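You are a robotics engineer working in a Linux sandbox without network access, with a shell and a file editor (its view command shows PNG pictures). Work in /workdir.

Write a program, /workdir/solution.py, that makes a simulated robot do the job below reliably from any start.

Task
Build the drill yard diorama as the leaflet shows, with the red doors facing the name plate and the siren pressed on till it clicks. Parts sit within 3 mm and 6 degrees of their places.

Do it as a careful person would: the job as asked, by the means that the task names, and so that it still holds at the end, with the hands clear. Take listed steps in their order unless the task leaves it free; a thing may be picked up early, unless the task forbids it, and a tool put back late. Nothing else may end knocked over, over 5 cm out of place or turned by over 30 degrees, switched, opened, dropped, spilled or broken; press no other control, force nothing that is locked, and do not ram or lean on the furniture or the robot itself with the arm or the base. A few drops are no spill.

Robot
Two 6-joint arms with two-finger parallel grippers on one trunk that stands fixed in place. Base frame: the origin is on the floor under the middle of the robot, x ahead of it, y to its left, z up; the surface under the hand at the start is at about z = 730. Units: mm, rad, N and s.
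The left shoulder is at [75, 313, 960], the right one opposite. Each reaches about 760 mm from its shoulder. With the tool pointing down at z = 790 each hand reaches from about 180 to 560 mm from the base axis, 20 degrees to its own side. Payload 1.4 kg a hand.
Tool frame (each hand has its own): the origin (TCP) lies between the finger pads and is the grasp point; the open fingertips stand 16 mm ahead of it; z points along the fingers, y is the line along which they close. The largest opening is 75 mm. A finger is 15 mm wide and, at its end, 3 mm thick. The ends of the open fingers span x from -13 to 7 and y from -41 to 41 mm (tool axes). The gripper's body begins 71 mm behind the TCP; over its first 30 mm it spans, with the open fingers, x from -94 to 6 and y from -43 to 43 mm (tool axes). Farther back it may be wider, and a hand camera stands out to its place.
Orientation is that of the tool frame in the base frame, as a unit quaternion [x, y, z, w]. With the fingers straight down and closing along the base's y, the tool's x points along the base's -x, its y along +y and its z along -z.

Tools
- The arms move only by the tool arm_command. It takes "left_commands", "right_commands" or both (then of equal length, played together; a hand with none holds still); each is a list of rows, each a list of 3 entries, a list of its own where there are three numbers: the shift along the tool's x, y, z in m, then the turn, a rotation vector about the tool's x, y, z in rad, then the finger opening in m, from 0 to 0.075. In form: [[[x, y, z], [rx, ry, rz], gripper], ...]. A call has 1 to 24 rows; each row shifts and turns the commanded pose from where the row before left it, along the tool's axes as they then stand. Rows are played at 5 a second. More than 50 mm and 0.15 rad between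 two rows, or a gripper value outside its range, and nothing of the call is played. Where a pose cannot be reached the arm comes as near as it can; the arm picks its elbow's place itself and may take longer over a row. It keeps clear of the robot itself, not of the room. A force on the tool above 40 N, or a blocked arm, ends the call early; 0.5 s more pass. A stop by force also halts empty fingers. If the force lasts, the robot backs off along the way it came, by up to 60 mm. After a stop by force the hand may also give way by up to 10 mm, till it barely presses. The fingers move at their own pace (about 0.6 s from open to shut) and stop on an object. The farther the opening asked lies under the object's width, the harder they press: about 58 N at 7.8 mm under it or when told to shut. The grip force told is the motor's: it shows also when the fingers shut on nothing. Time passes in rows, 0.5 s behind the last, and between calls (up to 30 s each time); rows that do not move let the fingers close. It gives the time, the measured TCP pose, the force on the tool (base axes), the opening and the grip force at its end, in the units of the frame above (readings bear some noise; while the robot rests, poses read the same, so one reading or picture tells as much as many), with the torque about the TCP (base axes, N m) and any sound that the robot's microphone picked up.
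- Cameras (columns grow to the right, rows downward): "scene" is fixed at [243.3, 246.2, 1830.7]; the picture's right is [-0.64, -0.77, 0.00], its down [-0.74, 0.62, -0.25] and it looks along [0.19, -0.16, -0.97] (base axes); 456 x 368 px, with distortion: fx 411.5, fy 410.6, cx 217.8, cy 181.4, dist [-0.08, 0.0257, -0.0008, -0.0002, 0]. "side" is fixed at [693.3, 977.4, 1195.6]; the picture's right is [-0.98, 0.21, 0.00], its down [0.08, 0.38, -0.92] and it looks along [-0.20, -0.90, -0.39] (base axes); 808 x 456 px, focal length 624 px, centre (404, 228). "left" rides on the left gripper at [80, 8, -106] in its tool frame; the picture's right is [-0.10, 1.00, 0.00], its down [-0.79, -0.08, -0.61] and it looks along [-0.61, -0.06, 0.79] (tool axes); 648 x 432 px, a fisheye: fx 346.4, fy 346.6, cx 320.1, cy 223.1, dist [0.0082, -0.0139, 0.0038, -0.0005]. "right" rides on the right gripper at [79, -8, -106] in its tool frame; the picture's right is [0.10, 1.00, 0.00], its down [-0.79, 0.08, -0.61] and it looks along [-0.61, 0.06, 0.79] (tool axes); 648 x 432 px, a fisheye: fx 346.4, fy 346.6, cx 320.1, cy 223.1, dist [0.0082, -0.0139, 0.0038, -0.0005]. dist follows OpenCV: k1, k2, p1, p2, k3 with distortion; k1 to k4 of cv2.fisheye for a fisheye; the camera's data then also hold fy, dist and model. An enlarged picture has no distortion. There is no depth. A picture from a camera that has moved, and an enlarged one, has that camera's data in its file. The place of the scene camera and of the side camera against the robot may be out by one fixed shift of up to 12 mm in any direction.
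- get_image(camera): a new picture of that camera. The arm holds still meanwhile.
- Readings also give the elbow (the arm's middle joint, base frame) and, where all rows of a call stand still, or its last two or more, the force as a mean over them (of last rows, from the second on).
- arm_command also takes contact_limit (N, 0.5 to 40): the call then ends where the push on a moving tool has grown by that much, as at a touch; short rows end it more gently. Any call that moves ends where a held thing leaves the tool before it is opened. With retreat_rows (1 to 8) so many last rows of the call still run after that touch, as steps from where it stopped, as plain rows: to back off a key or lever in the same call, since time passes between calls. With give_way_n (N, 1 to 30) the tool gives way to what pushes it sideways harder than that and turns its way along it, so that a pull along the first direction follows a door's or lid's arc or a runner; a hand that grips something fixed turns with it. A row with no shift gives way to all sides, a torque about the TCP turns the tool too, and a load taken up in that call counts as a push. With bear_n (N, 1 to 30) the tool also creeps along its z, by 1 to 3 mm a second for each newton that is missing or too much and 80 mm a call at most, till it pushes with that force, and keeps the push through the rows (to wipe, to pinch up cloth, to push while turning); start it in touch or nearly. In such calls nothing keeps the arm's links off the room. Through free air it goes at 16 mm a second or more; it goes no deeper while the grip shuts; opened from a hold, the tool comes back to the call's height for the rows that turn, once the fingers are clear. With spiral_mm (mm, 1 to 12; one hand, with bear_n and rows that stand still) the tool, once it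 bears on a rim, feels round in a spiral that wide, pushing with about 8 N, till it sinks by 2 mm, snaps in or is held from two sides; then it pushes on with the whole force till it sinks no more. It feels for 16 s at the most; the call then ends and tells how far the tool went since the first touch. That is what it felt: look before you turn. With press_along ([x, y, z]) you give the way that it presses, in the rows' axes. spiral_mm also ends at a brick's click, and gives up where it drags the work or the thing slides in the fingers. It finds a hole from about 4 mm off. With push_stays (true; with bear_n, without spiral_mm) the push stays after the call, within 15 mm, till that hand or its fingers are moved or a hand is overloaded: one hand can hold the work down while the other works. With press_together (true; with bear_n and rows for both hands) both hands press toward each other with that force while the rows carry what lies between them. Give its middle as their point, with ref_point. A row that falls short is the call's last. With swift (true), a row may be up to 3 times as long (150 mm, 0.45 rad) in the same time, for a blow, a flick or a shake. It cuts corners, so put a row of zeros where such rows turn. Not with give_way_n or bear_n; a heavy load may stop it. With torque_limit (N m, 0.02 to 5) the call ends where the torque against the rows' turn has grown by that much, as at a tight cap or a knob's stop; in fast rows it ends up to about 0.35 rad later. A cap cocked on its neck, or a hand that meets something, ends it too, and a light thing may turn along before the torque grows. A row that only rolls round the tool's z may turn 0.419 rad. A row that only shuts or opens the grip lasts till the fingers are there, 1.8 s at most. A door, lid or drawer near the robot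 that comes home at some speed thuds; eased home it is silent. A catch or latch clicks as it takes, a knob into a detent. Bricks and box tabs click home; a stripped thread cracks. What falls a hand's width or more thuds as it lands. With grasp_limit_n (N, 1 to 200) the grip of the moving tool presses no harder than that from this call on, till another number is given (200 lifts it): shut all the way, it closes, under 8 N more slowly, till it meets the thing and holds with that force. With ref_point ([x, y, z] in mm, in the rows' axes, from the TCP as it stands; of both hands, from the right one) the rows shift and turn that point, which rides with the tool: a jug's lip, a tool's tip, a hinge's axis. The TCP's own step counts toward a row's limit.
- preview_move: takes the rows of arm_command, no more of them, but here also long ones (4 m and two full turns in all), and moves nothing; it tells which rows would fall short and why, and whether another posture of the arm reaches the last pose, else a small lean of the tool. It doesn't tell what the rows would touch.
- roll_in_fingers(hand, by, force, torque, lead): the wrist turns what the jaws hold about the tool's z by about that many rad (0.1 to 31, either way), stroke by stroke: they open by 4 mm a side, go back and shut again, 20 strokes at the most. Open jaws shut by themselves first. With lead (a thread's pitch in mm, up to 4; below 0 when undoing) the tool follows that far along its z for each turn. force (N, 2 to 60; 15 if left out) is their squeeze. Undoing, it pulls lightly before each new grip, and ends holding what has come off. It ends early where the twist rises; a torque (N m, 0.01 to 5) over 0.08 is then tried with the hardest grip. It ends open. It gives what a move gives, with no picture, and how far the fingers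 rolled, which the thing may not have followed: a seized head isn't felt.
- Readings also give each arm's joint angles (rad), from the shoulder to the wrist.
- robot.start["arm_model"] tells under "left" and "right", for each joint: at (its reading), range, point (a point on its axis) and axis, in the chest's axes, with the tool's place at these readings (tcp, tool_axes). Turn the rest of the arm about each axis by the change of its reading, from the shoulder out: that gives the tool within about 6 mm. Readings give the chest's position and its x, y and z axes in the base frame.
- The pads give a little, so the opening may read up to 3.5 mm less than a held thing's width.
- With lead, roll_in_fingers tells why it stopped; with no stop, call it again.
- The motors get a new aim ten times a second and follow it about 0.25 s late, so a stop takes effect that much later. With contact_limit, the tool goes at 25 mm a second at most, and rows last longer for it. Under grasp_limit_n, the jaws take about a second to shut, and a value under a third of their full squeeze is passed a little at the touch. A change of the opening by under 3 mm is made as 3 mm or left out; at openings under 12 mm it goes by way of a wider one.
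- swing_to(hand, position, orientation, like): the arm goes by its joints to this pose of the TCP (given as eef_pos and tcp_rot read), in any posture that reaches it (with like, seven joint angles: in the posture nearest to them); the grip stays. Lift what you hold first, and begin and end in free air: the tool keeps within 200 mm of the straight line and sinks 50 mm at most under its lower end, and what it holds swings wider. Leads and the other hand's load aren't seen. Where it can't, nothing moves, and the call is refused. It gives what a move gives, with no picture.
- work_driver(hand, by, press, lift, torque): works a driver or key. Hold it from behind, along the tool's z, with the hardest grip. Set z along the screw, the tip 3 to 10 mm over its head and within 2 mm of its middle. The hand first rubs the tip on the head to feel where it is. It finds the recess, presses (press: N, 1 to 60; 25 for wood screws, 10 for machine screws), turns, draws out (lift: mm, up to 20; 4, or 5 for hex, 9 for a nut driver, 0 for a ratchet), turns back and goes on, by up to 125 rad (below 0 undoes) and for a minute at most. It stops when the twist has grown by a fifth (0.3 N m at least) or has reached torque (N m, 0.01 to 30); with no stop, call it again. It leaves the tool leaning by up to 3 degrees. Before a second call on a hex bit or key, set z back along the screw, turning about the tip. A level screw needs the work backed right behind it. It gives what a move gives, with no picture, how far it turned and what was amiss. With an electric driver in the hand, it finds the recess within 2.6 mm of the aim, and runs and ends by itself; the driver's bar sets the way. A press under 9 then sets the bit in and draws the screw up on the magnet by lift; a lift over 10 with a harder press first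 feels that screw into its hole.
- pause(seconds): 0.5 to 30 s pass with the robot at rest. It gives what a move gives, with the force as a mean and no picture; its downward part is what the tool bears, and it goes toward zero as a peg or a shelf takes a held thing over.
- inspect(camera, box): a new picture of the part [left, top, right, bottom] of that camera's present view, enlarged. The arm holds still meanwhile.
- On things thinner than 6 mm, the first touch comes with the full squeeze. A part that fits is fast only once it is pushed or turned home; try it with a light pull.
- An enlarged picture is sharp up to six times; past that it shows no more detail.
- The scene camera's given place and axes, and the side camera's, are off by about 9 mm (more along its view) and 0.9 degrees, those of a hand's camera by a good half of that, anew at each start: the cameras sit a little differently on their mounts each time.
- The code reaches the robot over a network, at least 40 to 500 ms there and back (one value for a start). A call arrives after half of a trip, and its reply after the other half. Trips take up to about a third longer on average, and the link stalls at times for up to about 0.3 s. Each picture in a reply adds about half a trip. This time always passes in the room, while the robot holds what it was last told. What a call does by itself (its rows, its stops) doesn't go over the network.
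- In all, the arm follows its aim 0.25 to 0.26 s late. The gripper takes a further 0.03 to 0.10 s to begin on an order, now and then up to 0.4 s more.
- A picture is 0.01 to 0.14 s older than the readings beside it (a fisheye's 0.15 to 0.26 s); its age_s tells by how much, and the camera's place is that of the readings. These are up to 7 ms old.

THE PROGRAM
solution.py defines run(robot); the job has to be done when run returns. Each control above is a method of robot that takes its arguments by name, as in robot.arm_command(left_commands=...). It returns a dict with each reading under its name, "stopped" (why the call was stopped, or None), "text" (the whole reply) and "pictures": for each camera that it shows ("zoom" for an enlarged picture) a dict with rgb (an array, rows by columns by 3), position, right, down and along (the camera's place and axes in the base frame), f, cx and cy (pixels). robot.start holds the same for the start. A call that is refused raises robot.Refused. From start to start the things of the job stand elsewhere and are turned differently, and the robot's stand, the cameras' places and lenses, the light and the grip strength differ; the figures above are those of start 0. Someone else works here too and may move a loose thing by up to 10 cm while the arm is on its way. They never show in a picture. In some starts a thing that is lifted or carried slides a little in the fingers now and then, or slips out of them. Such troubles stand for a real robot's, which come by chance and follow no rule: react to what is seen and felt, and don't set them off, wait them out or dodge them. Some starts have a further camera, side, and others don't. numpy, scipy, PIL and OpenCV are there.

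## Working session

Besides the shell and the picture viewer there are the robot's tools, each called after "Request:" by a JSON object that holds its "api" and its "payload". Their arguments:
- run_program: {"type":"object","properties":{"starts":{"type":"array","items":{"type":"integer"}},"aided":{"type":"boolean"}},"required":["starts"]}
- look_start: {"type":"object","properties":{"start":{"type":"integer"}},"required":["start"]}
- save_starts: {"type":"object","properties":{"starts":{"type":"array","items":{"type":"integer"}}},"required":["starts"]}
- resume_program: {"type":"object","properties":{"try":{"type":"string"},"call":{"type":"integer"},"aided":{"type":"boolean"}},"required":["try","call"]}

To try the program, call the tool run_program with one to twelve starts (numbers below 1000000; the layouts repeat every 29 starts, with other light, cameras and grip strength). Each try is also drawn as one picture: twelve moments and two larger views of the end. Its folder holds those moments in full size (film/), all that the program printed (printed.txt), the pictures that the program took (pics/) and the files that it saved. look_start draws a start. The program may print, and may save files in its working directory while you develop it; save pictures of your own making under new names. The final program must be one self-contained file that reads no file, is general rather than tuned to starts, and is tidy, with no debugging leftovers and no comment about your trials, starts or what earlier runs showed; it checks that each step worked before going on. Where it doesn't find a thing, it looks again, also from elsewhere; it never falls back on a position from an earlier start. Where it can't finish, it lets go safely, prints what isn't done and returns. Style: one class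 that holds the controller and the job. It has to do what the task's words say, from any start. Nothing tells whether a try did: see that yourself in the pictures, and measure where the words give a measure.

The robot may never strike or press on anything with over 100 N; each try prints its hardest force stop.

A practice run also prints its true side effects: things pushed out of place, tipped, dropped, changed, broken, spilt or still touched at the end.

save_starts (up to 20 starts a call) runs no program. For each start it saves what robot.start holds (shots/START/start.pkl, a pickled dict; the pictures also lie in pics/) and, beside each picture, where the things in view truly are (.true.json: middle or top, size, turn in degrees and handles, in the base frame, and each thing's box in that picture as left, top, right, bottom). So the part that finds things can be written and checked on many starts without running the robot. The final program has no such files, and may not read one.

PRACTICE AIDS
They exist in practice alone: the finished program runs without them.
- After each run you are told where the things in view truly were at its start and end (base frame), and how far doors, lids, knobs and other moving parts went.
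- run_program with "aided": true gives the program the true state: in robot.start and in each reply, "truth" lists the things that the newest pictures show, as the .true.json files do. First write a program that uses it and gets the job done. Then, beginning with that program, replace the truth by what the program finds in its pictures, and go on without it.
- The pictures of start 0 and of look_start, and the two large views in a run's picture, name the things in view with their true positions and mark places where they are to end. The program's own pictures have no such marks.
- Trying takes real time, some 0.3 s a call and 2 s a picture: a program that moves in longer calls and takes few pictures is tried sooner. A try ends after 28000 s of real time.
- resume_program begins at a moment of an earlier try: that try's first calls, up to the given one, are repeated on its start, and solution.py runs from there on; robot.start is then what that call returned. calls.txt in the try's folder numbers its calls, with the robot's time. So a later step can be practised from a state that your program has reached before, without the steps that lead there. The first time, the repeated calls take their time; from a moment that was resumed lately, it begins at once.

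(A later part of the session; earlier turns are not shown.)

```bash
cd /workdir; cat src/j_job.py src/z_run.py; cat dev/opt.py; cat dev/tail_dev.py; cat dev/trace.py
```

```text
    # ------------------------------------------------------------ the steps

    def candidates(self, step):
        """The parts not yet built in that may be the one for a step, likeliest first."""
        plain = {id(HOUSE): SHELL, id(GROUND): STOREY, id(WINDOW): STOREY}.get(id(step.sort), step.sort)
        parts = [part for part in self.parts if (part.sort is step.sort or part.sort is plain) and not self.built(part)]
        seat = self.seat(step)[:3, 3]
        return sorted(parts, key=lambda part: (
            not part.known, part.sort is not step.sort,
            -part.faces[:, 1].sum() * (step.sort is GROUND), norm(self.where(part)[:3, 3] - seat)))

    def seated(self, part, step):
        """Tick a step off if the part sits in its place."""
        if sits(part.sort, self.where(part), self.seat(step)) and (part.sort is not SIREN or part.clicked or part.presses > 2):
            self.move_node(part, alike(part.sort, self.seat(step), self.where(part)),
                           spread((0.4, 0.4, 0.2), (0.2, 0.2, 0.8)), self.bearer(step))
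            step.part = part
        return step.part is part

    def advance(self, step):
        """Do the next thing that a step needs."""
        parts = self.candidates(step)
        if not parts:
            for part in self.parts:
                if part.plain is STOREY and not self.built(part):
                    part.sort, part.faces = STOREY, np.zeros((4, 3))
            raise RuntimeError(f"none of the storeys looks like a {step.sort.name}")
        part = parts[0]
        if not part.known:
            if part.sought > 1:
                raise RuntimeError(f"the {part.sort.name} is nowhere to be seen")
            self.seek(part)
        elif part.sort is not step.sort:
            self.walk_round(part)
        elif not self.seated(part, step):
            self.pick(part, step)

    def review(self):
        """Look the diorama over from the front, and strike out any step whose part has left its seat."""
        arm = self.arms[0]
        postures, costs = self.vantages(arm, at(self.where(self.base), (0, -40, 70)), (170, 230))
        facing = (tool_at(arm.side, postures) @ arm.camera.T)[:, :3, 2] @ self.where(self.base)[:3, 1]
        self.travel(arm, postures[(costs - 2 * facing).argmin()])
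        self.look(arm.camera)
        for step in self.steps[::-1]:
            part = step.part
            if part and not self.covered(part) and all(other.known for other in self.parts):
                self.loosen(part, 2, 3)
                view, there = self.look(arm.camera, part, points=self.around(part, 25))
                step.part = None
                if not there[0] and self.gone(view, arm.camera, part):
                    self.lose(part)
                else:
                    self.seated(part, step)
        self.suspect, self.reviewed = False, all(step.part for step in self.steps)

    def proceed(self):
        arm = next((arm for arm in self.arms if arm.load), None)
        lost = next((part for part in self.parts if not part.known and not part.sought), None)
        step = next((step for step in self.steps if not step.part), None)
        if not self.base.known:
            self.seek_base()
        elif not self.surveyed:
            self.survey()
        elif arm:
            self.put(arm)
        elif lost:
            self.seek(lost)
        elif step and not self.suspect:
            self.advance(step)
        else:
            self.review()

    def attempt(self, action, *arguments):
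        """Do something; if it goes wrong, say so and return False."""
        try:
            action(*arguments)
        except Exception as trouble:
            print(f"Setback: {trouble}")
            return False
        return True

    def build(self):
        setbacks = []
        for _ in range(120):
            done = sum(bool(step.part) for step in self.steps)
            if self.reviewed or len(setbacks) > 24 or setbacks.count(done) > 9:
                break
            if not self.attempt(self.proceed):
                setbacks.append(done)
                for arm in self.arms:
                    self.attempt(self.withdraw, arm)
        for arm in self.arms:
            if arm.load:
                self.attempt(self.set_down, arm)
            self.attempt(self.park, arm)
        undone = [step.sort.name for step in self.steps if not step.part]
        print(f"Not in place: {', '.join(undone)}." if undone else "The diorama is built.")


def run(robot):
    Builder(robot).build()
sim=2000; real=6000; most=14; upto=99
def setup(b,start=start):
    if start<160: b._drop={'water butt':.4,'pump house':.5,'roof':.7,'ground storey':.4,'window storey':.35,'roof deck':.8,'siren':.7,'lantern post':.7}; b._each=1
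    else: b._tilt=(85,110); b._toss={'roof deck':1,'ground storey':.6,'window storey':.3,'siren':.7,'lantern post':.5}


def run(robot):
    import sys, time, traceback; sys.path.insert(0,'/workdir/dev')
    import rec
    exec(open('/workdir/dev/trace.py').read(),globals())
    import os,re; opt={'start':int((re.findall(r'start(\d+)',os.getcwd()) or [0])[-1]),'restore':restore}; exec(open('/workdir/dev/opt.py').read(),globals(),opt)
    t0=time.time(); c0=time.process_time(); r=rec.Rec(robot,opt.get('sim',1200),opt.get('real',4000)); B,say=traced(r)
    if 'state' in opt: b=B.__new__(B); b.robot=r; restore(b,'/workdir/runs/'+opt['state']); r.n=int(opt['state'][-6:-3])
    else: b=B(r)
    b._most=opt.get('most',99); b._upto=opt.get('upto',99)
    try:
        if 'setup' in opt: opt['setup'](b)
        b.build()
    except BaseException: say(traceback.format_exc()); print(traceback.format_exc().strip().split('\n')[-1])
    print('done',sum(bool(s.part) for s in b.steps),'real %d cpu %d sim %d'%(time.time()-t0,time.process_time()-c0,r.time))
"""Development tracer: exec'd in the solution's namespace."""
import time as _t, traceback as _tb, pickle as _pk
_NAMES={'tower ground storey':'ground storey','tower window storey':'window storey','tower roof deck':'roof deck','model pump house':'pump house','pump house roof':'roof','model water butt':'water butt','model lantern post':'lantern post','model siren':'siren','diorama base':'base'}
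def traced(robot,out='trace.txt'):
    np.set_printoptions(precision=1,suppress=True,linewidth=200)
    F=open(out,'w'); D=[0]
    def say(*a): print('%3d %5.0f'%(robot.n,robot.time),' '*D[0],*a,file=F,flush=True)
    def nm(a):
        if isinstance(a,Bag): return a.name if hasattr(a,'name') else a.sort.name if getattr(a,'sort',None) else ''
        return ''
    class Traced(Builder):
        pass
    def wrap(name,after=None):
        f=getattr(Builder,name)
        def g(s,*a,**k):
            say(name,*[nm(x) for x in a]); D[0]+=1
            try: r=f(s,*a,**k)
            except Exception as e:
                if D[0]==1: say('!!',repr(e),*([_tb.format_exc()] if type(e) is not RuntimeError else []))
                raise
            finally: D[0]-=1
            if after: after(s,r,*a)
            return r
        setattr(Traced,name,g)
    for n in 'seek_base set_down survey seek shove walk_round pick put aim lower press release withdraw review overview lose reconsider'.split(): wrap(n)
    def tilt(T): return np.arccos(np.clip(-T[2,2],-1,1))/DEG
    wrap('plan_shove',lambda s,r,part,step: say('  ->',r[0].name,r[2].contact,r[2].way,r[2].length,'tilt %.0f'%tilt(r[1][1]),'to',at(r[2].place,part.sort.middle)))
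    wrap('plan_pick',lambda s,r,part,step,_: r and say('  ->',r[0].name,'at',s.where(part)[:3,3],'pinch',at(r[1],PINCH),'tilt %.0f'%tilt(s.where(part)@r[1]),'askew'*(not np.allclose(r[1],r[2]))))
    wrap('plan_put',lambda s,r,arm,step: r and say('  ->',r.bearer.sort.name,s.over(r,0)[:3,3],'tilt %.0f'%tilt(s.over(r,0)@inv(arm.load.T))))
    mis0=globals().get('_mis0') or misfit; globals()['_mis0']=mis0
    def mis1(sort,T,seat):
        r=mis0(sort,T,seat)
        if r[0]<30: say('  misfit',twist_between(seat,T)[:3],'%.1fd'%r[2])
        return r
    globals()['misfit']=mis1
    fits=[]; fit0=globals().get('_fit0') or fit; globals()['_fit0']=fit0
    def fit1(*a,**k):
        r=fit0(*a,**k); fits.append(r); return r
    globals()['fit']=fit1
    line=[]
    def take_in(s,view,camera,node,*a):
        g=Builder.take_in(s,view,camera,node,*a); r=fits[-1]; del fits[:]
        if r.edges>=12 and (node.parent is camera.parent or not g or norm(r.twist[:3])>1.5 or node is s.base or any(node is x for x in s._subj)):
            line.append('%s%s %.2f/%.0f %.1fmm %.1fd'%('' if g else 'NO ',nm(node)[:6],r.match,r.edges,norm(r.twist[:3]),norm(r.twist[3:])/DEG))
        return g
    Traced.take_in=take_in; Traced._subj=()
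    def study(s,view,camera,*subj):
        s._subj=subj; s._view=view; del line[:]; r=Builder.study(s,view,camera,*subj); say('see',camera.name,'; '.join(line))
        _pk.dump((robot.n,view.T,view.f,view.c,[(t.sort.name,s.where(t)) for t in s.things()],camera.parent and (s.where(camera.parent),camera.parent.width)),S); S.flush()
        return r
    Traced.study=study; S=open(out+'.pk','wb')
    def nudge(s,arm,now,goal,*a):
        r=Builder.nudge(s,arm,now,goal,*a); t=twist_between(now,goal)
        say('  miss',t[:3],t[3:]/DEG,'%.1f'%r[1],'step',(r[0]*1000).round().astype(int)); return r
    Traced.nudge=nudge
    def grip(s,arm,o,**k): Builder.grip(s,arm,o,**k); say('grip',o,'->',arm.width)
    Traced.grip=grip
    def travel(s,arm,*a,**k):
        s._carry=arm.load is not None and not k.get('parking')
        try: return Builder.travel(s,arm,*a,**k)
        finally: s._carry=False
    Traced.travel=travel; _rng=np.random.default_rng()
    def send(s,arm,c,**k):
        p=arm.load; hz=getattr(s,'_drop',{}).get(p and p.sort.name,0)
        if getattr(s,'_carry',0) and p and hz and getattr(p,'drops',0)<getattr(s,'_each',1) and len(c)>4 and _rng.random()<hz:
            row=int(_rng.integers(0,min(len(c)-2,20))); p.drops=getattr(p,'drops',0)+1
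            robot.open_from=(row,min(75,arm.width+5)); Builder.send(s,arm,c[:row+3]); robot.open_from=None
            say('TEST DROP',p.sort.name,'row',row,'of',len(c),'at',tool_at(arm.side,c[max(row-1,0)])[:3,3]); s._carry=False
            Builder.send(s,arm,[arm.command]*2); s.lose(p); s._bad=getattr(s,'_bad',0)-1; raise RuntimeError('test: the held thing left the tool in row %d'%row)
        Builder.send(s,arm,c,**k); snd=[l for l in robot.last['text'].split('\n') if 'heard' in l or 'reach' in l or 'short' in l]
        if snd or norm(arm.force)>5: say('  F',arm.force,s.where(arm)[:3,3],*snd)
    Traced.send=send
    put0=Traced.put
    def put(s,arm):
        p=arm.load; hz=getattr(s,'_toss',{}).get(p.sort.name,0)
        if hz and not getattr(p,'tossed',0):
            p.tossed=1
            if _rng.random()<hz:
                T=s.where(p); hand=np.r_[hand_balls(arm.width,75),np.pad(at(p.T,p.sort.skin),((0,0),(0,1)))]
                for i in range(900):
                    axis=T[:3,0]*_rng.choice([-1,1]) if p.sort.name in('pump house','roof') else unit(_rng.normal(size=3)*(1,1,0))
                    c=at(T,p.sort.middle); q=c+(s.seat(arm.step)[:3,3]-c)*_rng.random()*(1,1,0)+_rng.normal(size=3)*(25,25,0); q[2]=739+p.sort.radius*.7+_rng.uniform(15,45)+i/20
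                    U=shift(q-c)@about(c,np.r_[0,0,0,axis*_rng.uniform(*getattr(s,'_tilt',(55,80)))*DEG])@T; j=joints_for(arm.side,U@inv(p.T))
                    if strain(j-s.offsets(arm))<1.5 and s.gaps(arm,j[None],hand,s.obstacles(p))[0]>12:
                        Builder.travel(s,arm,j); say('TEST TOSS',p.sort.name,q); s.lose(p); s.grip(arm,75); s._bad=getattr(s,'_bad',0)-1; raise RuntimeError('test: tossed')
        return put0(s,arm)
    Traced.put=put
    def see_load(s,arm,*a):
        p=arm.load
        try: Builder.see_load(s,arm,*a)
        finally:
            if arm.load:
                say('  load %.2f'%p.score,at(p.T,p.sort.middle),'axis',(p.T[:3,2]*100).round().astype(int),'anchor',at(arm.hold,p.sort.middle))
                c=arm.camera; v=s._view; _pk.dump((robot.n,s.where(c),v.f,v.c,[(t.sort.name,s.where(t)) for t in s.things()],(s.where(arm),arm.width)),S); S.flush()
    Traced.see_load=see_load
    globals()['print']=lambda *a,**k: __import__('builtins').print(*a,**k) if k else None if 'test:' in a[0] else __import__('builtins').print(*[x[:90] if type(x) is str else x for x in a])
    def attempt(s,*a):
        r=Builder.attempt(s,*a); s._bad=getattr(s,'_bad',0)+(not r)
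        if s._bad>getattr(s,'_most',99): raise robot.Cap('setbacks')
        return r
    Traced.attempt=attempt
    def search(s,*a):
        was=[p.known for p in s.parts]; Builder.search(s,*a)
        new=[(p.sort.name,at(s.where(p),p.sort.middle).round().astype(int).tolist(),round(float(s.where(p)[2,2]),2)) for p,w in zip(s.parts,was) if p.known and not w]
        if new: say('found',*new)
    Traced.search=search
    def seated(s,part,step):
        r=Builder.seated(s,part,step)
        if r: say('SEATED',part.sort.name)
        return r
    kinds={id(v):k for k,v in globals().items() if isinstance(v,Bag)}
    class P(_pk.Pickler):
        def persistent_id(self,o): return kinds.get(id(o))
    def advance(s,step):
        if sum(bool(x.part) for x in s.steps)>=getattr(s,'_upto',99): raise robot.Cap('upto')
        st={k:v for k,v in s.__dict__.items() if k!='robot' and k[0]!='_' and not callable(v)}; P(open('state_%03d.pk'%robot.n,'wb')).dump(st)
        return Builder.advance(s,step)
    Traced.advance=advance
    Traced.seated=seated
    return Traced,say
def restore(b,path):
    class U(_pk.Unpickler):
        def persistent_load(self,k): return globals()[k]
    b.__dict__.update(U(open(path,'rb')).load())
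```

```bash
cd /workdir; cat src/h_plan.py src/i_hands.py
```

```text
    # ------------------------------------------------------------ planning

    def costs_at(self, arm, part, places, grasps, least=1.2):
        """What each grasp costs at each place, in each of the part's like turns; infinite where it cannot be made."""
        tools = places[:, None, None] @ part.sort.turns[:, None] @ grasps
        size, tools = tools.shape[:3], tools.reshape(-1, 4, 4)
        costs = np.where(tools[:, 2, 2] < 0.1, 1.5 * (1 + tools[:, 2, 2]), np.inf)
        gaze = tools[:, 2, :3] @ GAZE  # a level view tells little of where a small part is
        costs += part.sort.round * 5 * np.maximum(0.55 + gaze * abs(gaze), 0) + 10 * np.maximum(gaze, 0)
        still = np.eye(4)
        stages = ((still, still), (still, shift(0, 0, -45)), (shift(0, 0, 24), still))
        for lift, back in stages:
            left = np.isfinite(costs)
            costs[left] += 0.4 * strain(joints_for(arm.side, lift @ tools[left] @ back) - self.offsets(arm))
        hand, obstacles = hand_balls(part.sort.width, opening_for(part.sort)), self.obstacles(part)
        for lift, back in stages:
            left = np.isfinite(costs)
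            gaps = self.gaps(arm, joints_for(arm.side, lift @ tools[left] @ back), hand, obstacles)
            costs[left] += np.where(gaps > least, 2.5 * np.maximum(1 - gaps / 10, 0) ** 2, np.inf)
        return costs.reshape(size)

    def put_costs(self, arm, part, places, holds, least=1.2):
        """The same for places of which the first is the seat.

        A nearly straight arm cannot be steered finely enough for that, and pressing the siren on needs a stiff one.
        """
        costs = self.costs_at(arm, part, places, holds, least)
        tools = places[0] @ part.sort.turns[:, None] @ holds
        postures = joints_for(arm.side, tools)
        costs[0] += 15 * np.fmax(0.95 - postures[..., 2], 0) ** 2
        if part.sort is SIREN:
            slopes = jacobian(arm.side, postures, tools[..., :3, 3])[..., :3, :]
            softness = norm((slopes * slopes[..., 2:, :] / STIFFNESS).sum(-1))
            costs[0] += 3 * np.fmax(softness - 3, 0) ** 2
        return costs

    def free_spots(self, part):
        """Points on the board, well apart, with room for a part."""
        sort, board = part.sort, self.where(self.board)
        spots = at(board, [(x, y, BOARD_HEIGHT) for x in range(-330, 331, 15) for y in range(-120, 121, 15)])
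        room = gap_to(self.obstacles(part, self.board, self.table), spots[:, None] + Z * 15, most=200)
        edge = (BOARD.form.high[:2] - abs(at(inv(board), spots)[:, :2])).min(1)
        holder = norm(spots[:, :2] - at(board, (*np.mean(HOLDER_SITES, 0), 0))[:2]) - 50
        reach = norm(sort.form.high[:2])
        merit = np.minimum(np.minimum(room, holder) - reach, 45) - 0.03 * norm(spots[:, :2] - (330, 0))
        merit[(np.minimum(room, holder) < reach + 8) | (edge < 0.7 * reach + 4)] = -np.inf
        chosen = []
        while len(chosen) < 10 and np.isfinite(merit.max()):
            chosen.append(spots[merit.argmax()])
            merit[norm(spots - chosen[-1]) < 65] = -np.inf
        return chosen

    def rests_for(self, part, rests):
        """Poses on the board for a part that lies in one of the given ways."""
        sort = part.sort
        return [shift(spot) @ spin(Z, yaw * DEG) @ shift(-at(rest, sort.middle) * (1, 1, 0)) @ rest
                for spot in self.free_spots(part) for rest in rests
                for yaw in range(0, 360 // len(sort.turns) if rest[2, 2] > 0.99 else 360, 60 if sort.round else 30)]

    def stations(self, part):
        """Poses in which a part can be set down to be taken anew; a post stands safely only in a socket."""
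        sort, upright = part.sort, self.where(part)[2, 2] > 0.9 and not part.parent.side
        rests = [T for T in sort.rests if T[2, 2] > 0.9 and sort is not POST or abs(T[2, 2]) < 0.1 and not upright]
        return [self.seat(step) for step in self.steps if sort is step.sort is POST and not step.part] + self.rests_for(part, rests)

    def shunning(self, poses, shunned):
        """A cost for poses that are like those which have been tried."""
        likeness = (4 * (poses * T)[..., :3, :3].sum((-1, -2)) - 12 - norm((poses - T)[..., :3, 3]) / 100 for T in shunned)
        return 1.5 * sum(map(np.exp, likeness), np.zeros(poses.shape[:-2]))

    def route(self, part, step, staged):
        """The places for a part, its seat first, and what remains to be paid from each place and from each hold."""
        places = np.array([self.seat(step)] + (self.stations(part) if staged else []))
        grasps = grasps_of(part.sort)
        costs = np.array([self.put_costs(arm, part, places, grasps.holds).min(1) for arm in self.arms])
        remaining = np.r_[0, np.full(len(places) - 1, np.inf)]
        toll = REGRASP + 2 * (places[:, 2, 2] < 0.5) + 2 * self.shunning(places[:, None] @ part.sort.turns, part.stops).max(1)
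        for _ in range(4):
            onward = (costs + remaining[:, None]).min(1) + grasps.costs
            totals = costs + onward[:, None]
            least = totals.min((0, 2))
            choice = (totals <= least[:, None] + 2).sum((0, 2))  # a grasp without neighbours may be missed by a hair
            remaining[1:] = (least + toll + 3 / choice)[1:]
        return Bag(places=places, remaining=remaining, onward=onward)

    def plan_pick(self, part, step, shunned):
        """The arm, the tool's pose in the part's frame for taking it, and the hold that this gives, if there are any."""
        grasps = grasps_of(part.sort)
        here = np.array([self.costs_at(arm, part, self.where(part)[None], grasps.takes)[0] for arm in self.arms])
        here += self.shunning(self.where(part) @ part.sort.turns[:, None] @ grasps.takes, shunned)
        for staged in (False, True):
            costs = here + grasps.extra + self.route(part, step, staged).onward[:, None, grasps.settled]
            if costs.min() < REGRASP + 2 or not np.isfinite(here.min()):
                break
        if not np.isfinite(costs.min()):
            return None
        side, way, grasp = np.unravel_index(costs.argmin(), costs.shape)
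        way = part.sort.turns[way]
        return self.arms[side], way @ grasps.takes[grasp], way @ grasps.holds[grasps.settled[grasp]]

    def plan_shove(self, part, step):
        """The arm, the tool's poses and the push that bring a part to where a hand can take it."""
        sort, T, others = part.sort, self.where(part), self.obstacles(part)
        pushes = pushes_of(sort, T)
        room = gap_to(others, at(np.array([T] + [push.place for push in pushes]), sort.skin) + 3 * Z)
        pushes = [push for push, gap in zip(pushes, room[1:]) if gap > min(room[0], 1) - 1]
        places, grasps = np.array([push.place for push in pushes]), grasps_of(sort)
        some = np.random.permutation(len(grasps.takes))[:1500 // len(sort.turns)]
        choice = sum(np.exp(-self.costs_at(arm, part, places, grasps.takes[some]) - onward[some]).sum((1, 2))
                     for arm, onward in zip(self.arms, grasps.extra + self.route(part, step, True).onward[:, grasps.settled]))
        costs = norm(places[:, :2, 3] - (330, 0)) / 40 - np.log(choice + 1e-12)
        costs += sort.round * np.array([push.length for push in pushes]) / 15  # it may roll on
        hand, plans = hand_balls(0, 0), []
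        for push, cost in sorted(zip(pushes, costs), key=lambda pair: pair[1]):
            if plans and cost > min(plan[0] for plan in plans):
                break
            for arm, rise in itertools.product(self.arms, (0, 0.6 * (at(T, sort.corners)[:, 2].max() - push.contact[2]))):
                start = shift(push.contact + Z * rise - 11 * push.way) @ POINTERS
                tools = np.array([shift(0, 0, 45) @ start, start, shift((11 + push.length) * push.way) @ start])
                postures = joints_for(arm.side, tools)
                efforts = 0.4 * strain(postures - self.offsets(arm)).sum(0) + 3 * (1 + start[:, 2, 2])
                for stage, place in zip(postures, (T, T, shift(15 * push.way) @ push.place)):
                    left = np.isfinite(efforts)
                    gaps = self.gaps(arm, stage[left], hand, others + [(sort, place)])
                    efforts[left] += np.where(gaps > 2, 2.5 * np.maximum(1 - gaps / 8, 0) ** 2, np.inf)
                if np.isfinite(efforts.min()):
                    plans.append((cost + efforts.min() + rise / 20, arm, tools[:, efforts.argmin()], push))
        if not plans:
            raise RuntimeError(f"no hand gets at the {sort.name}")
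        return min(plans, key=lambda plan: plan[0])[1:]

    def plan_put(self, arm, shunned):
        """Where the load goes, held as it is, if anywhere: the node that bears it, the pose in its frame and the fit."""
        part, step = arm.load, arm.step
        askew = abs(part.T[1, 2]) > 0.17  # held by its edges, it would give way when pushed home
        for staged in (False, True):
            route = self.route(part, step, True) if staged else Bag(places=self.seat(step)[None], remaining=np.zeros(1))
            costs = self.put_costs(arm, part, route.places, inv(part.T)[None], 0)[..., 0] + route.remaining[:, None]
            costs += self.shunning(route.places[:, None] @ part.sort.turns @ inv(part.T), shunned)
            costs[0] += 4 * len(shunned) + 2 * REGRASP * askew
            if costs.min() < REGRASP + 2:
                break
        if not np.isfinite(costs.min()):
            return None
        place, way = np.unravel_index(costs.argmin(), costs.shape)
        flat = place and (part.sort is not POST or route.places[place][2, 2] < 0.5)
        bearer, depth, play = (self.board, 0, 6) if flat else (self.bearer(step), step.depth, step.play)
        return Bag(bearer=bearer, site=inv(self.where(bearer)) @ route.places[place] @ part.sort.turns[way],
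                   depth=depth, play=play, hold=arm.hold)

    def bearer(self, step):
        return step.below.part if step.below else self.base

    def seat(self, step):
        return self.where(self.bearer(step)) @ step.site

    # ------------------------------------------------------------ handling

    def backed(self, part, tool):
        """The tool's pose, in a part's frame, drawn back till the fingertips are clear of the part."""
        return tool @ shift(0, 0, -min(34 - at(inv(tool), part.sort.corners)[:, 2].min(), 65))

    def pick(self, part, step):
        sort = part.sort
        shunned = list(self.tried)
        for _ in range(3):
            plan, planned = self.plan_pick(part, step, shunned), self.where(part)
            if not plan:
                return self.shove(part, step)
            arm, take, hold = plan
            self.tried = shunned + [planned @ take]
            self.travel(arm, joints_for(arm.side, planned @ self.backed(part, take)), opening_for(sort))
            self.check(arm, part)
            if part.sort is not sort:
                raise RuntimeError(f"that is no {sort.name}")
            if close(planned, self.where(part), 8, 8) and np.isfinite(
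                    self.costs_at(arm, part, self.where(part)[None], take[None], 0.5)[0, 0, 0]):
                break
        else:
            raise RuntimeError(f"the {sort.name} is hard to get at")
        self.line(arm, self.where(part) @ self.backed(part, take), shift(0, 0, 1) @ self.where(part) @ take)
        self.loosen(part, 1, 1.5)
        if not self.look(arm.camera, part)[1][0]:
            raise RuntimeError(f"the {sort.name} is not between the fingers")
        for left in (3, 2, 1, 0):
            turns, miss = self.nudge(arm, self.where(arm) @ shift(PINCH), self.where(part) @ take @ shift(PINCH),
                                     (1.2, 1 + take[2, 3] / 30, 2, 2))
            if miss > 12 or miss > 5 and not left:
                raise RuntimeError(f"the fingers do not get round the {sort.name}")
            if miss < 1.6 or not (left and turns.any()):
                break
            self.follow(arm, self.posture(arm) + turns, pace=8)
        self.grip(arm, 0, grasp_limit_n=CARRYING_GRIP)
        if not -4.5 < arm.width - sort.width < 7:
            raise RuntimeError(f"the fingers have not met the {sort.name}")
        pinned = sort is SIREN and sits(sort, self.where(part), self.seat(step))
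        arm.load, arm.step, arm.hold = part, step, pinched(inv(self.where(arm)) @ self.where(part) @ take) @ inv(hold)
        self.move_node(part, self.where(arm) @ arm.hold, spread(0.01, 0.001), arm)
        if pinned:  # lifting it could take the deck along
            self.press(arm)
            return self.release(arm, self.bearer(step))
        part.clicked, part.presses, arm.bias, arm.misses, self.tried = False, 0, np.zeros(3), 0, []
        self.line(arm, shift(0, 0, 24) @ self.where(arm))
        self.see_load(arm, None, spread(1, 2) if np.allclose(take, hold) else spread(5, 7))
        arm.hold = part.T

    def shove(self, part, step):
        """Push a part that no hand can take, with the tip of the shut fingers."""
        part.shoved += 1
        if part.shoved > 5:
            raise RuntimeError(f"no hand can take the {part.sort.name} to its place")
        arm, tools, push = self.plan_shove(part, step)
        planned = self.where(part)
        self.travel(arm, joints_for(arm.side, tools[0]), 0)
        self.check(arm, part)
        if close(planned, self.where(part), 8, 8):
            moved = shift((self.where(part) - planned)[:3, 3])
            above, start, end = moved @ tools
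            self.line(arm, above, start)
            self.line(arm, end, pace=6)
            self.move_node(part, moved @ push.place, spread((6, 6, 2), (3, 3, 9)), self.board)
            back = shift(-10 * push.way) @ end
            self.line(arm, back, shift(0, 0, 30) @ back)
            self.grip(arm, 75 * (self.gaps(arm, self.posture(arm)[None], hand_balls(0, 75), self.obstacles())[0] > 8))
            self.check(arm, part)

    def fit_load(self, view, arm, hold, doubt):
        """Fit the load from one way of lying in the fingers, out of which it may have slid down or swung."""
        sort, tool = arm.load.sort, self.where(arm)
        T, pivot, aside = tool @ hold, at(tool, PINCH), unit(np.cross(tool[:3, 1], Z))
        axes, ray = np.c_[aside, tool[:3, 1], np.cross(aside, tool[:3, 1])], unit(at(T, sort.middle) - view.T[:3, 3])
        swing = np.clip(6.7 * (1 - (ray @ T[:3, 2]) ** 2), 0.4, 2) if sort.round else 5
        prior = doubt + spread((0.6, 0.35, 3), (1, swing, 1), axes)
        pull = np.linalg.inv(prior[:3, :3])
        prior[:3, :3] += sort.round * 36 * np.outer(ray, ray)
        found = self.rate(view, sort, T, self.scenery(arm.camera, arm.load), pivot, prior, shade=1.1)
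        if sort.round:  # its size in the picture tells its distance only roughly
            farther, roughly = ray @ pull @ (at(found.T @ inv(T), pivot) - pivot) / (ray @ pull @ ray), 2.8 if sort is SIREN else 1
            found.T = shift(-ray * np.clip(farther, -roughly, roughly)) @ found.T
        found.T = inv(tool) @ alike(sort, found.T, T)
        return found

    def see_load(self, arm, bearer=None, doubt=0):
        """Find how the load lies in the fingers now, and where its bearer is."""
        part, beside = arm.load, [self.base, bearer or self.base]
        view, there = self.look(arm.camera, *beside)
        if part.sort.round:
            view = self.look(arm.camera, *beside, points=self.around(part, 16))[0]
        found = self.fit_load(view, arm, arm.hold, doubt)
        if found.score < 0.7 * part.score or not close(found.T, arm.hold, 3, 8):
            down = -Z @ self.where(arm)[:3, :3] * (1, 0, 1)
            slips = [shift(down * drop) @ about(PINCH, np.r_[0, 0, 0, Y * swing * DEG]) @ arm.hold for drop, swing in SLIPS]
            best = max((self.fit_load(view, arm, way, 0) for way in (found.T, *slips)), key=lambda guess: guess.merit)
            end_on = part.sort.round * max(abs(GAZE @ arm.hold[:3, 2]) - 0.85, 0)
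            found = best if best.merit > (1.4 + 4 * end_on) * found.merit else found
            if found.score < 0.04:
                raise RuntimeError(f"the {part.sort.name} is not to be seen in the fingers")
            arm.hold = pinched(found.T @ inv(arm.hold)) @ arm.hold
        part.T, part.score = shift(arm.bias) @ found.T, found.score
        if bearer and bearer is not self.board and not (bearer.known and any(there)):
            self.base.known = there[0]
            raise RuntimeError(f"the place for the {part.sort.name} is not to be seen")

    def put(self, arm):
        """Set the load into its seat or, if it is not held rightly for that, down on the board."""
        part, below, shunned, target = arm.load, arm.step.below, list(self.tried), None
        for _ in range(7 if part.sort is POST else 5):
            if not target or not close(target.hold, arm.hold, 4, 6):
                target = len(shunned) < 3 and (not below or below.part) and self.plan_put(arm, shunned)
                if not target:
                    return self.set_down(arm)
                self.tried = shunned + [self.over(target, 0) @ inv(part.T)]
                self.travel(arm, joints_for(arm.side, self.over(target, target.depth + 16) @ inv(part.T)))
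                self.see_load(arm, target.bearer)
            elif self.aim(arm, target) and self.lower(arm, target):
                return self.release(arm, target.bearer)
        raise RuntimeError(f"the {part.sort.name} does not go into its place")

    def over(self, target, height):
        return shift(0, 0, height) @ self.where(target.bearer) @ target.site

    def aim(self, arm, target):
        """Bring the load to hover where the lifting joint alone will lower it into the mouth of its seat.

        Returns whether it still lies in the fingers as the target was planned for.
        """
        part = arm.load

        def hover():
            mouth = self.over(target, target.depth)
            way = self.sinking(arm, mouth[:3, 3])[1]
            return shift(-HOVER * way) @ alike(part.sort, mouth, self.where(part)), way

        self.line(arm, hover()[0] @ inv(part.T))
        for left in range(6, -1, -1):
            self.see_load(arm, target.bearer)
            if not close(target.hold, arm.hold, 4, 6):
                return False
            goal, way = hover()
            turns, miss = self.nudge(arm, self.where(part), goal, (target.play / 3, 2, 1.4, 1.1), way)
            if miss < 2.2 - 0.08 * left or not (left and turns.any()):
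                return True
            self.follow(arm, self.posture(arm) + turns, pace=8)

    def lower(self, arm, target):
        """Let the load down and push it home. Returns whether it is home."""
        part = arm.load
        drop = self.where(part)[2, 3] - self.over(target, target.depth)[2, 3] + 4
        self.follow(arm, self.posture(arm) + drop * self.sinking(arm, self.where(part)[:3, 3])[0], pace=4, free=False)
        for left, most in ((2, 2), (1, 3.2), (0, 2 + target.depth / 3 if target.depth else 12)):
            self.see_load(arm, target.bearer)
            T, seat = self.where(part), self.over(target, 0)
            if part.sort.round and target.depth:  # its distance from the camera is not known exactly
                ray = unit(T[:3, 3] - self.where(arm.camera)[:3, 3])
                level = ray[:2] @ ray[:2] + 1e-6
                T = shift(ray * np.clip(ray[:2] @ (seat - T)[:2, 3] / level, -4 * level, 4 * level)) @ T
            aside, above, askew = misfit(part.sort, T, seat)
            aside -= 2 * (part.sort is POST and above < target.depth / 2)  # it can only be so low inside its socket
            if part.sort is SIREN and target.depth:
                if aside < target.play + 0.8 and -2 < above < target.depth - 2.8:
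                    return self.press(arm)
            elif aside < target.play + 0.6 and above < most and askew < (5 if target.depth else 12):
                part.T = inv(self.where(arm)) @ T
                return True
            if aside > target.play + 0.3 or not left:
                if left < 2:
                    self.second_guess(arm, target)
                return False
            goal = alike(part.sort, self.over(target, -2.5), self.where(part))
            turns, _ = self.nudge(arm, self.where(part), goal, (0.8, 0.8, 1.2, 1.5))
            self.follow(arm, self.posture(arm) + turns, pace=4, free=False)

    def second_guess(self, arm, target):
        """A load that was well aimed and has come down on the rim is not quite where it seems to be.

        The height of a round one tells its distance from the camera. If that was not it, try each side in turn.
        """
        down = -self.where(arm)[2, :3]
        high = self.where(arm.load)[2, 3] - self.over(target, target.depth + 0.5)[2, 3]
        if arm.load.sort.round and abs(high) < 5:
            arm.bias += GAZE * np.clip(0.7 * high / max(GAZE @ down, 0.3), -3, 3)
        last, now = SEARCH[np.array([max(arm.misses - 1, 0), arm.misses]) % len(SEARCH)]
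        arm.bias += (now - last) @ [unit(np.cross(Y, down)), Y]
        arm.misses += 1

    def press(self, arm):
        """Push the load straight down, harder and harder, till it clicks. Returns whether it has stayed on its pin."""
        part = arm.load
        part.presses += 1
        self.grip(arm, 0, grasp_limit_n=PRESSING_GRIP)
        rest, start = arm.joints + arm.sag, self.where(part)[:3, 3]
        yielding = -jacobian(arm.side, self.posture(arm), start)[2] / STIFFNESS
        for force in range(5, 48, 3):
            if not self.attempt(self.send, arm, [rest + force * yielding] * 2) or part.clicked or arm.force[2] > 36:
                break
            moved = self.where(part)[:3, 3] - start
            if norm(moved[:2]) > 3 + force / 8 or moved[2] < -6 - force / 6:
                self.send(arm, [rest] * 2)
                return False
        return True

    def release(self, arm, bearer):
        part = arm.load
        self.ease(arm)
        T, tool = self.where(part), inv(part.T)
        self.grip(arm, opening_for(part.sort))
        self.move_node(part, T, spread(1.5, 2), bearer)
        arm.load, self.tried = None, []
        part.stops.append(T)
        self.line(arm, self.where(part) @ self.backed(part, tool))
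        self.check(arm, part)

    def withdraw(self, arm):
        """After a setback: write off a load that has gone, and get the hand into free air."""
        if arm.load and arm.width < 3:
            self.lose(arm.load)
        if not arm.load and arm.opening < 30:
            self.grip(arm, min(75, max(arm.width + 20, 35)))
        if np.abs(arm.joints - PARKED[arm.name]).max() > 0.1 and self.where(arm)[2, 3] < TABLE_Z + 280:
            back = joints_for(arm.side, shift(0, 0, 4) @ self.where(arm) @ shift(0, 0, -40))
            if not arm.load and np.isfinite(strain(back - self.offsets(arm))):
                self.follow(arm, back, 14)
            else:
                self.rise(arm, 25)

    def set_down(self, arm):
        """Give a load up: lay it on a free spot of the board, in one of its rests or else leaning as it is held."""
        part, held = arm.load, pose(self.where(arm.load)[:3, :3])
        for rests in (part.sort.rests[part.sort is POST:], [shift(0, 0, -at(held, part.sort.corners)[:, 2].min()) @ held]):
            places = np.array(self.rests_for(part, rests))
            tools = places[:, None] @ part.sort.turns @ inv(part.T)
            costs = self.costs_at(arm, part, places, inv(part.T)[None], 0)[..., 0] - 2 * places[:, None, 2, 2]
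            if np.isfinite(costs.min()):
                self.tried.append(tools.reshape(-1, 4, 4)[(costs + self.shunning(tools, self.tried)).argmin()])
                self.travel(arm, joints_for(arm.side, shift(0, 0, 24) @ self.tried[-1]))
                self.line(arm, self.tried[-1])
                return self.release(arm, self.board)
        raise RuntimeError(f"there is no place for the {part.sort.name}")
```

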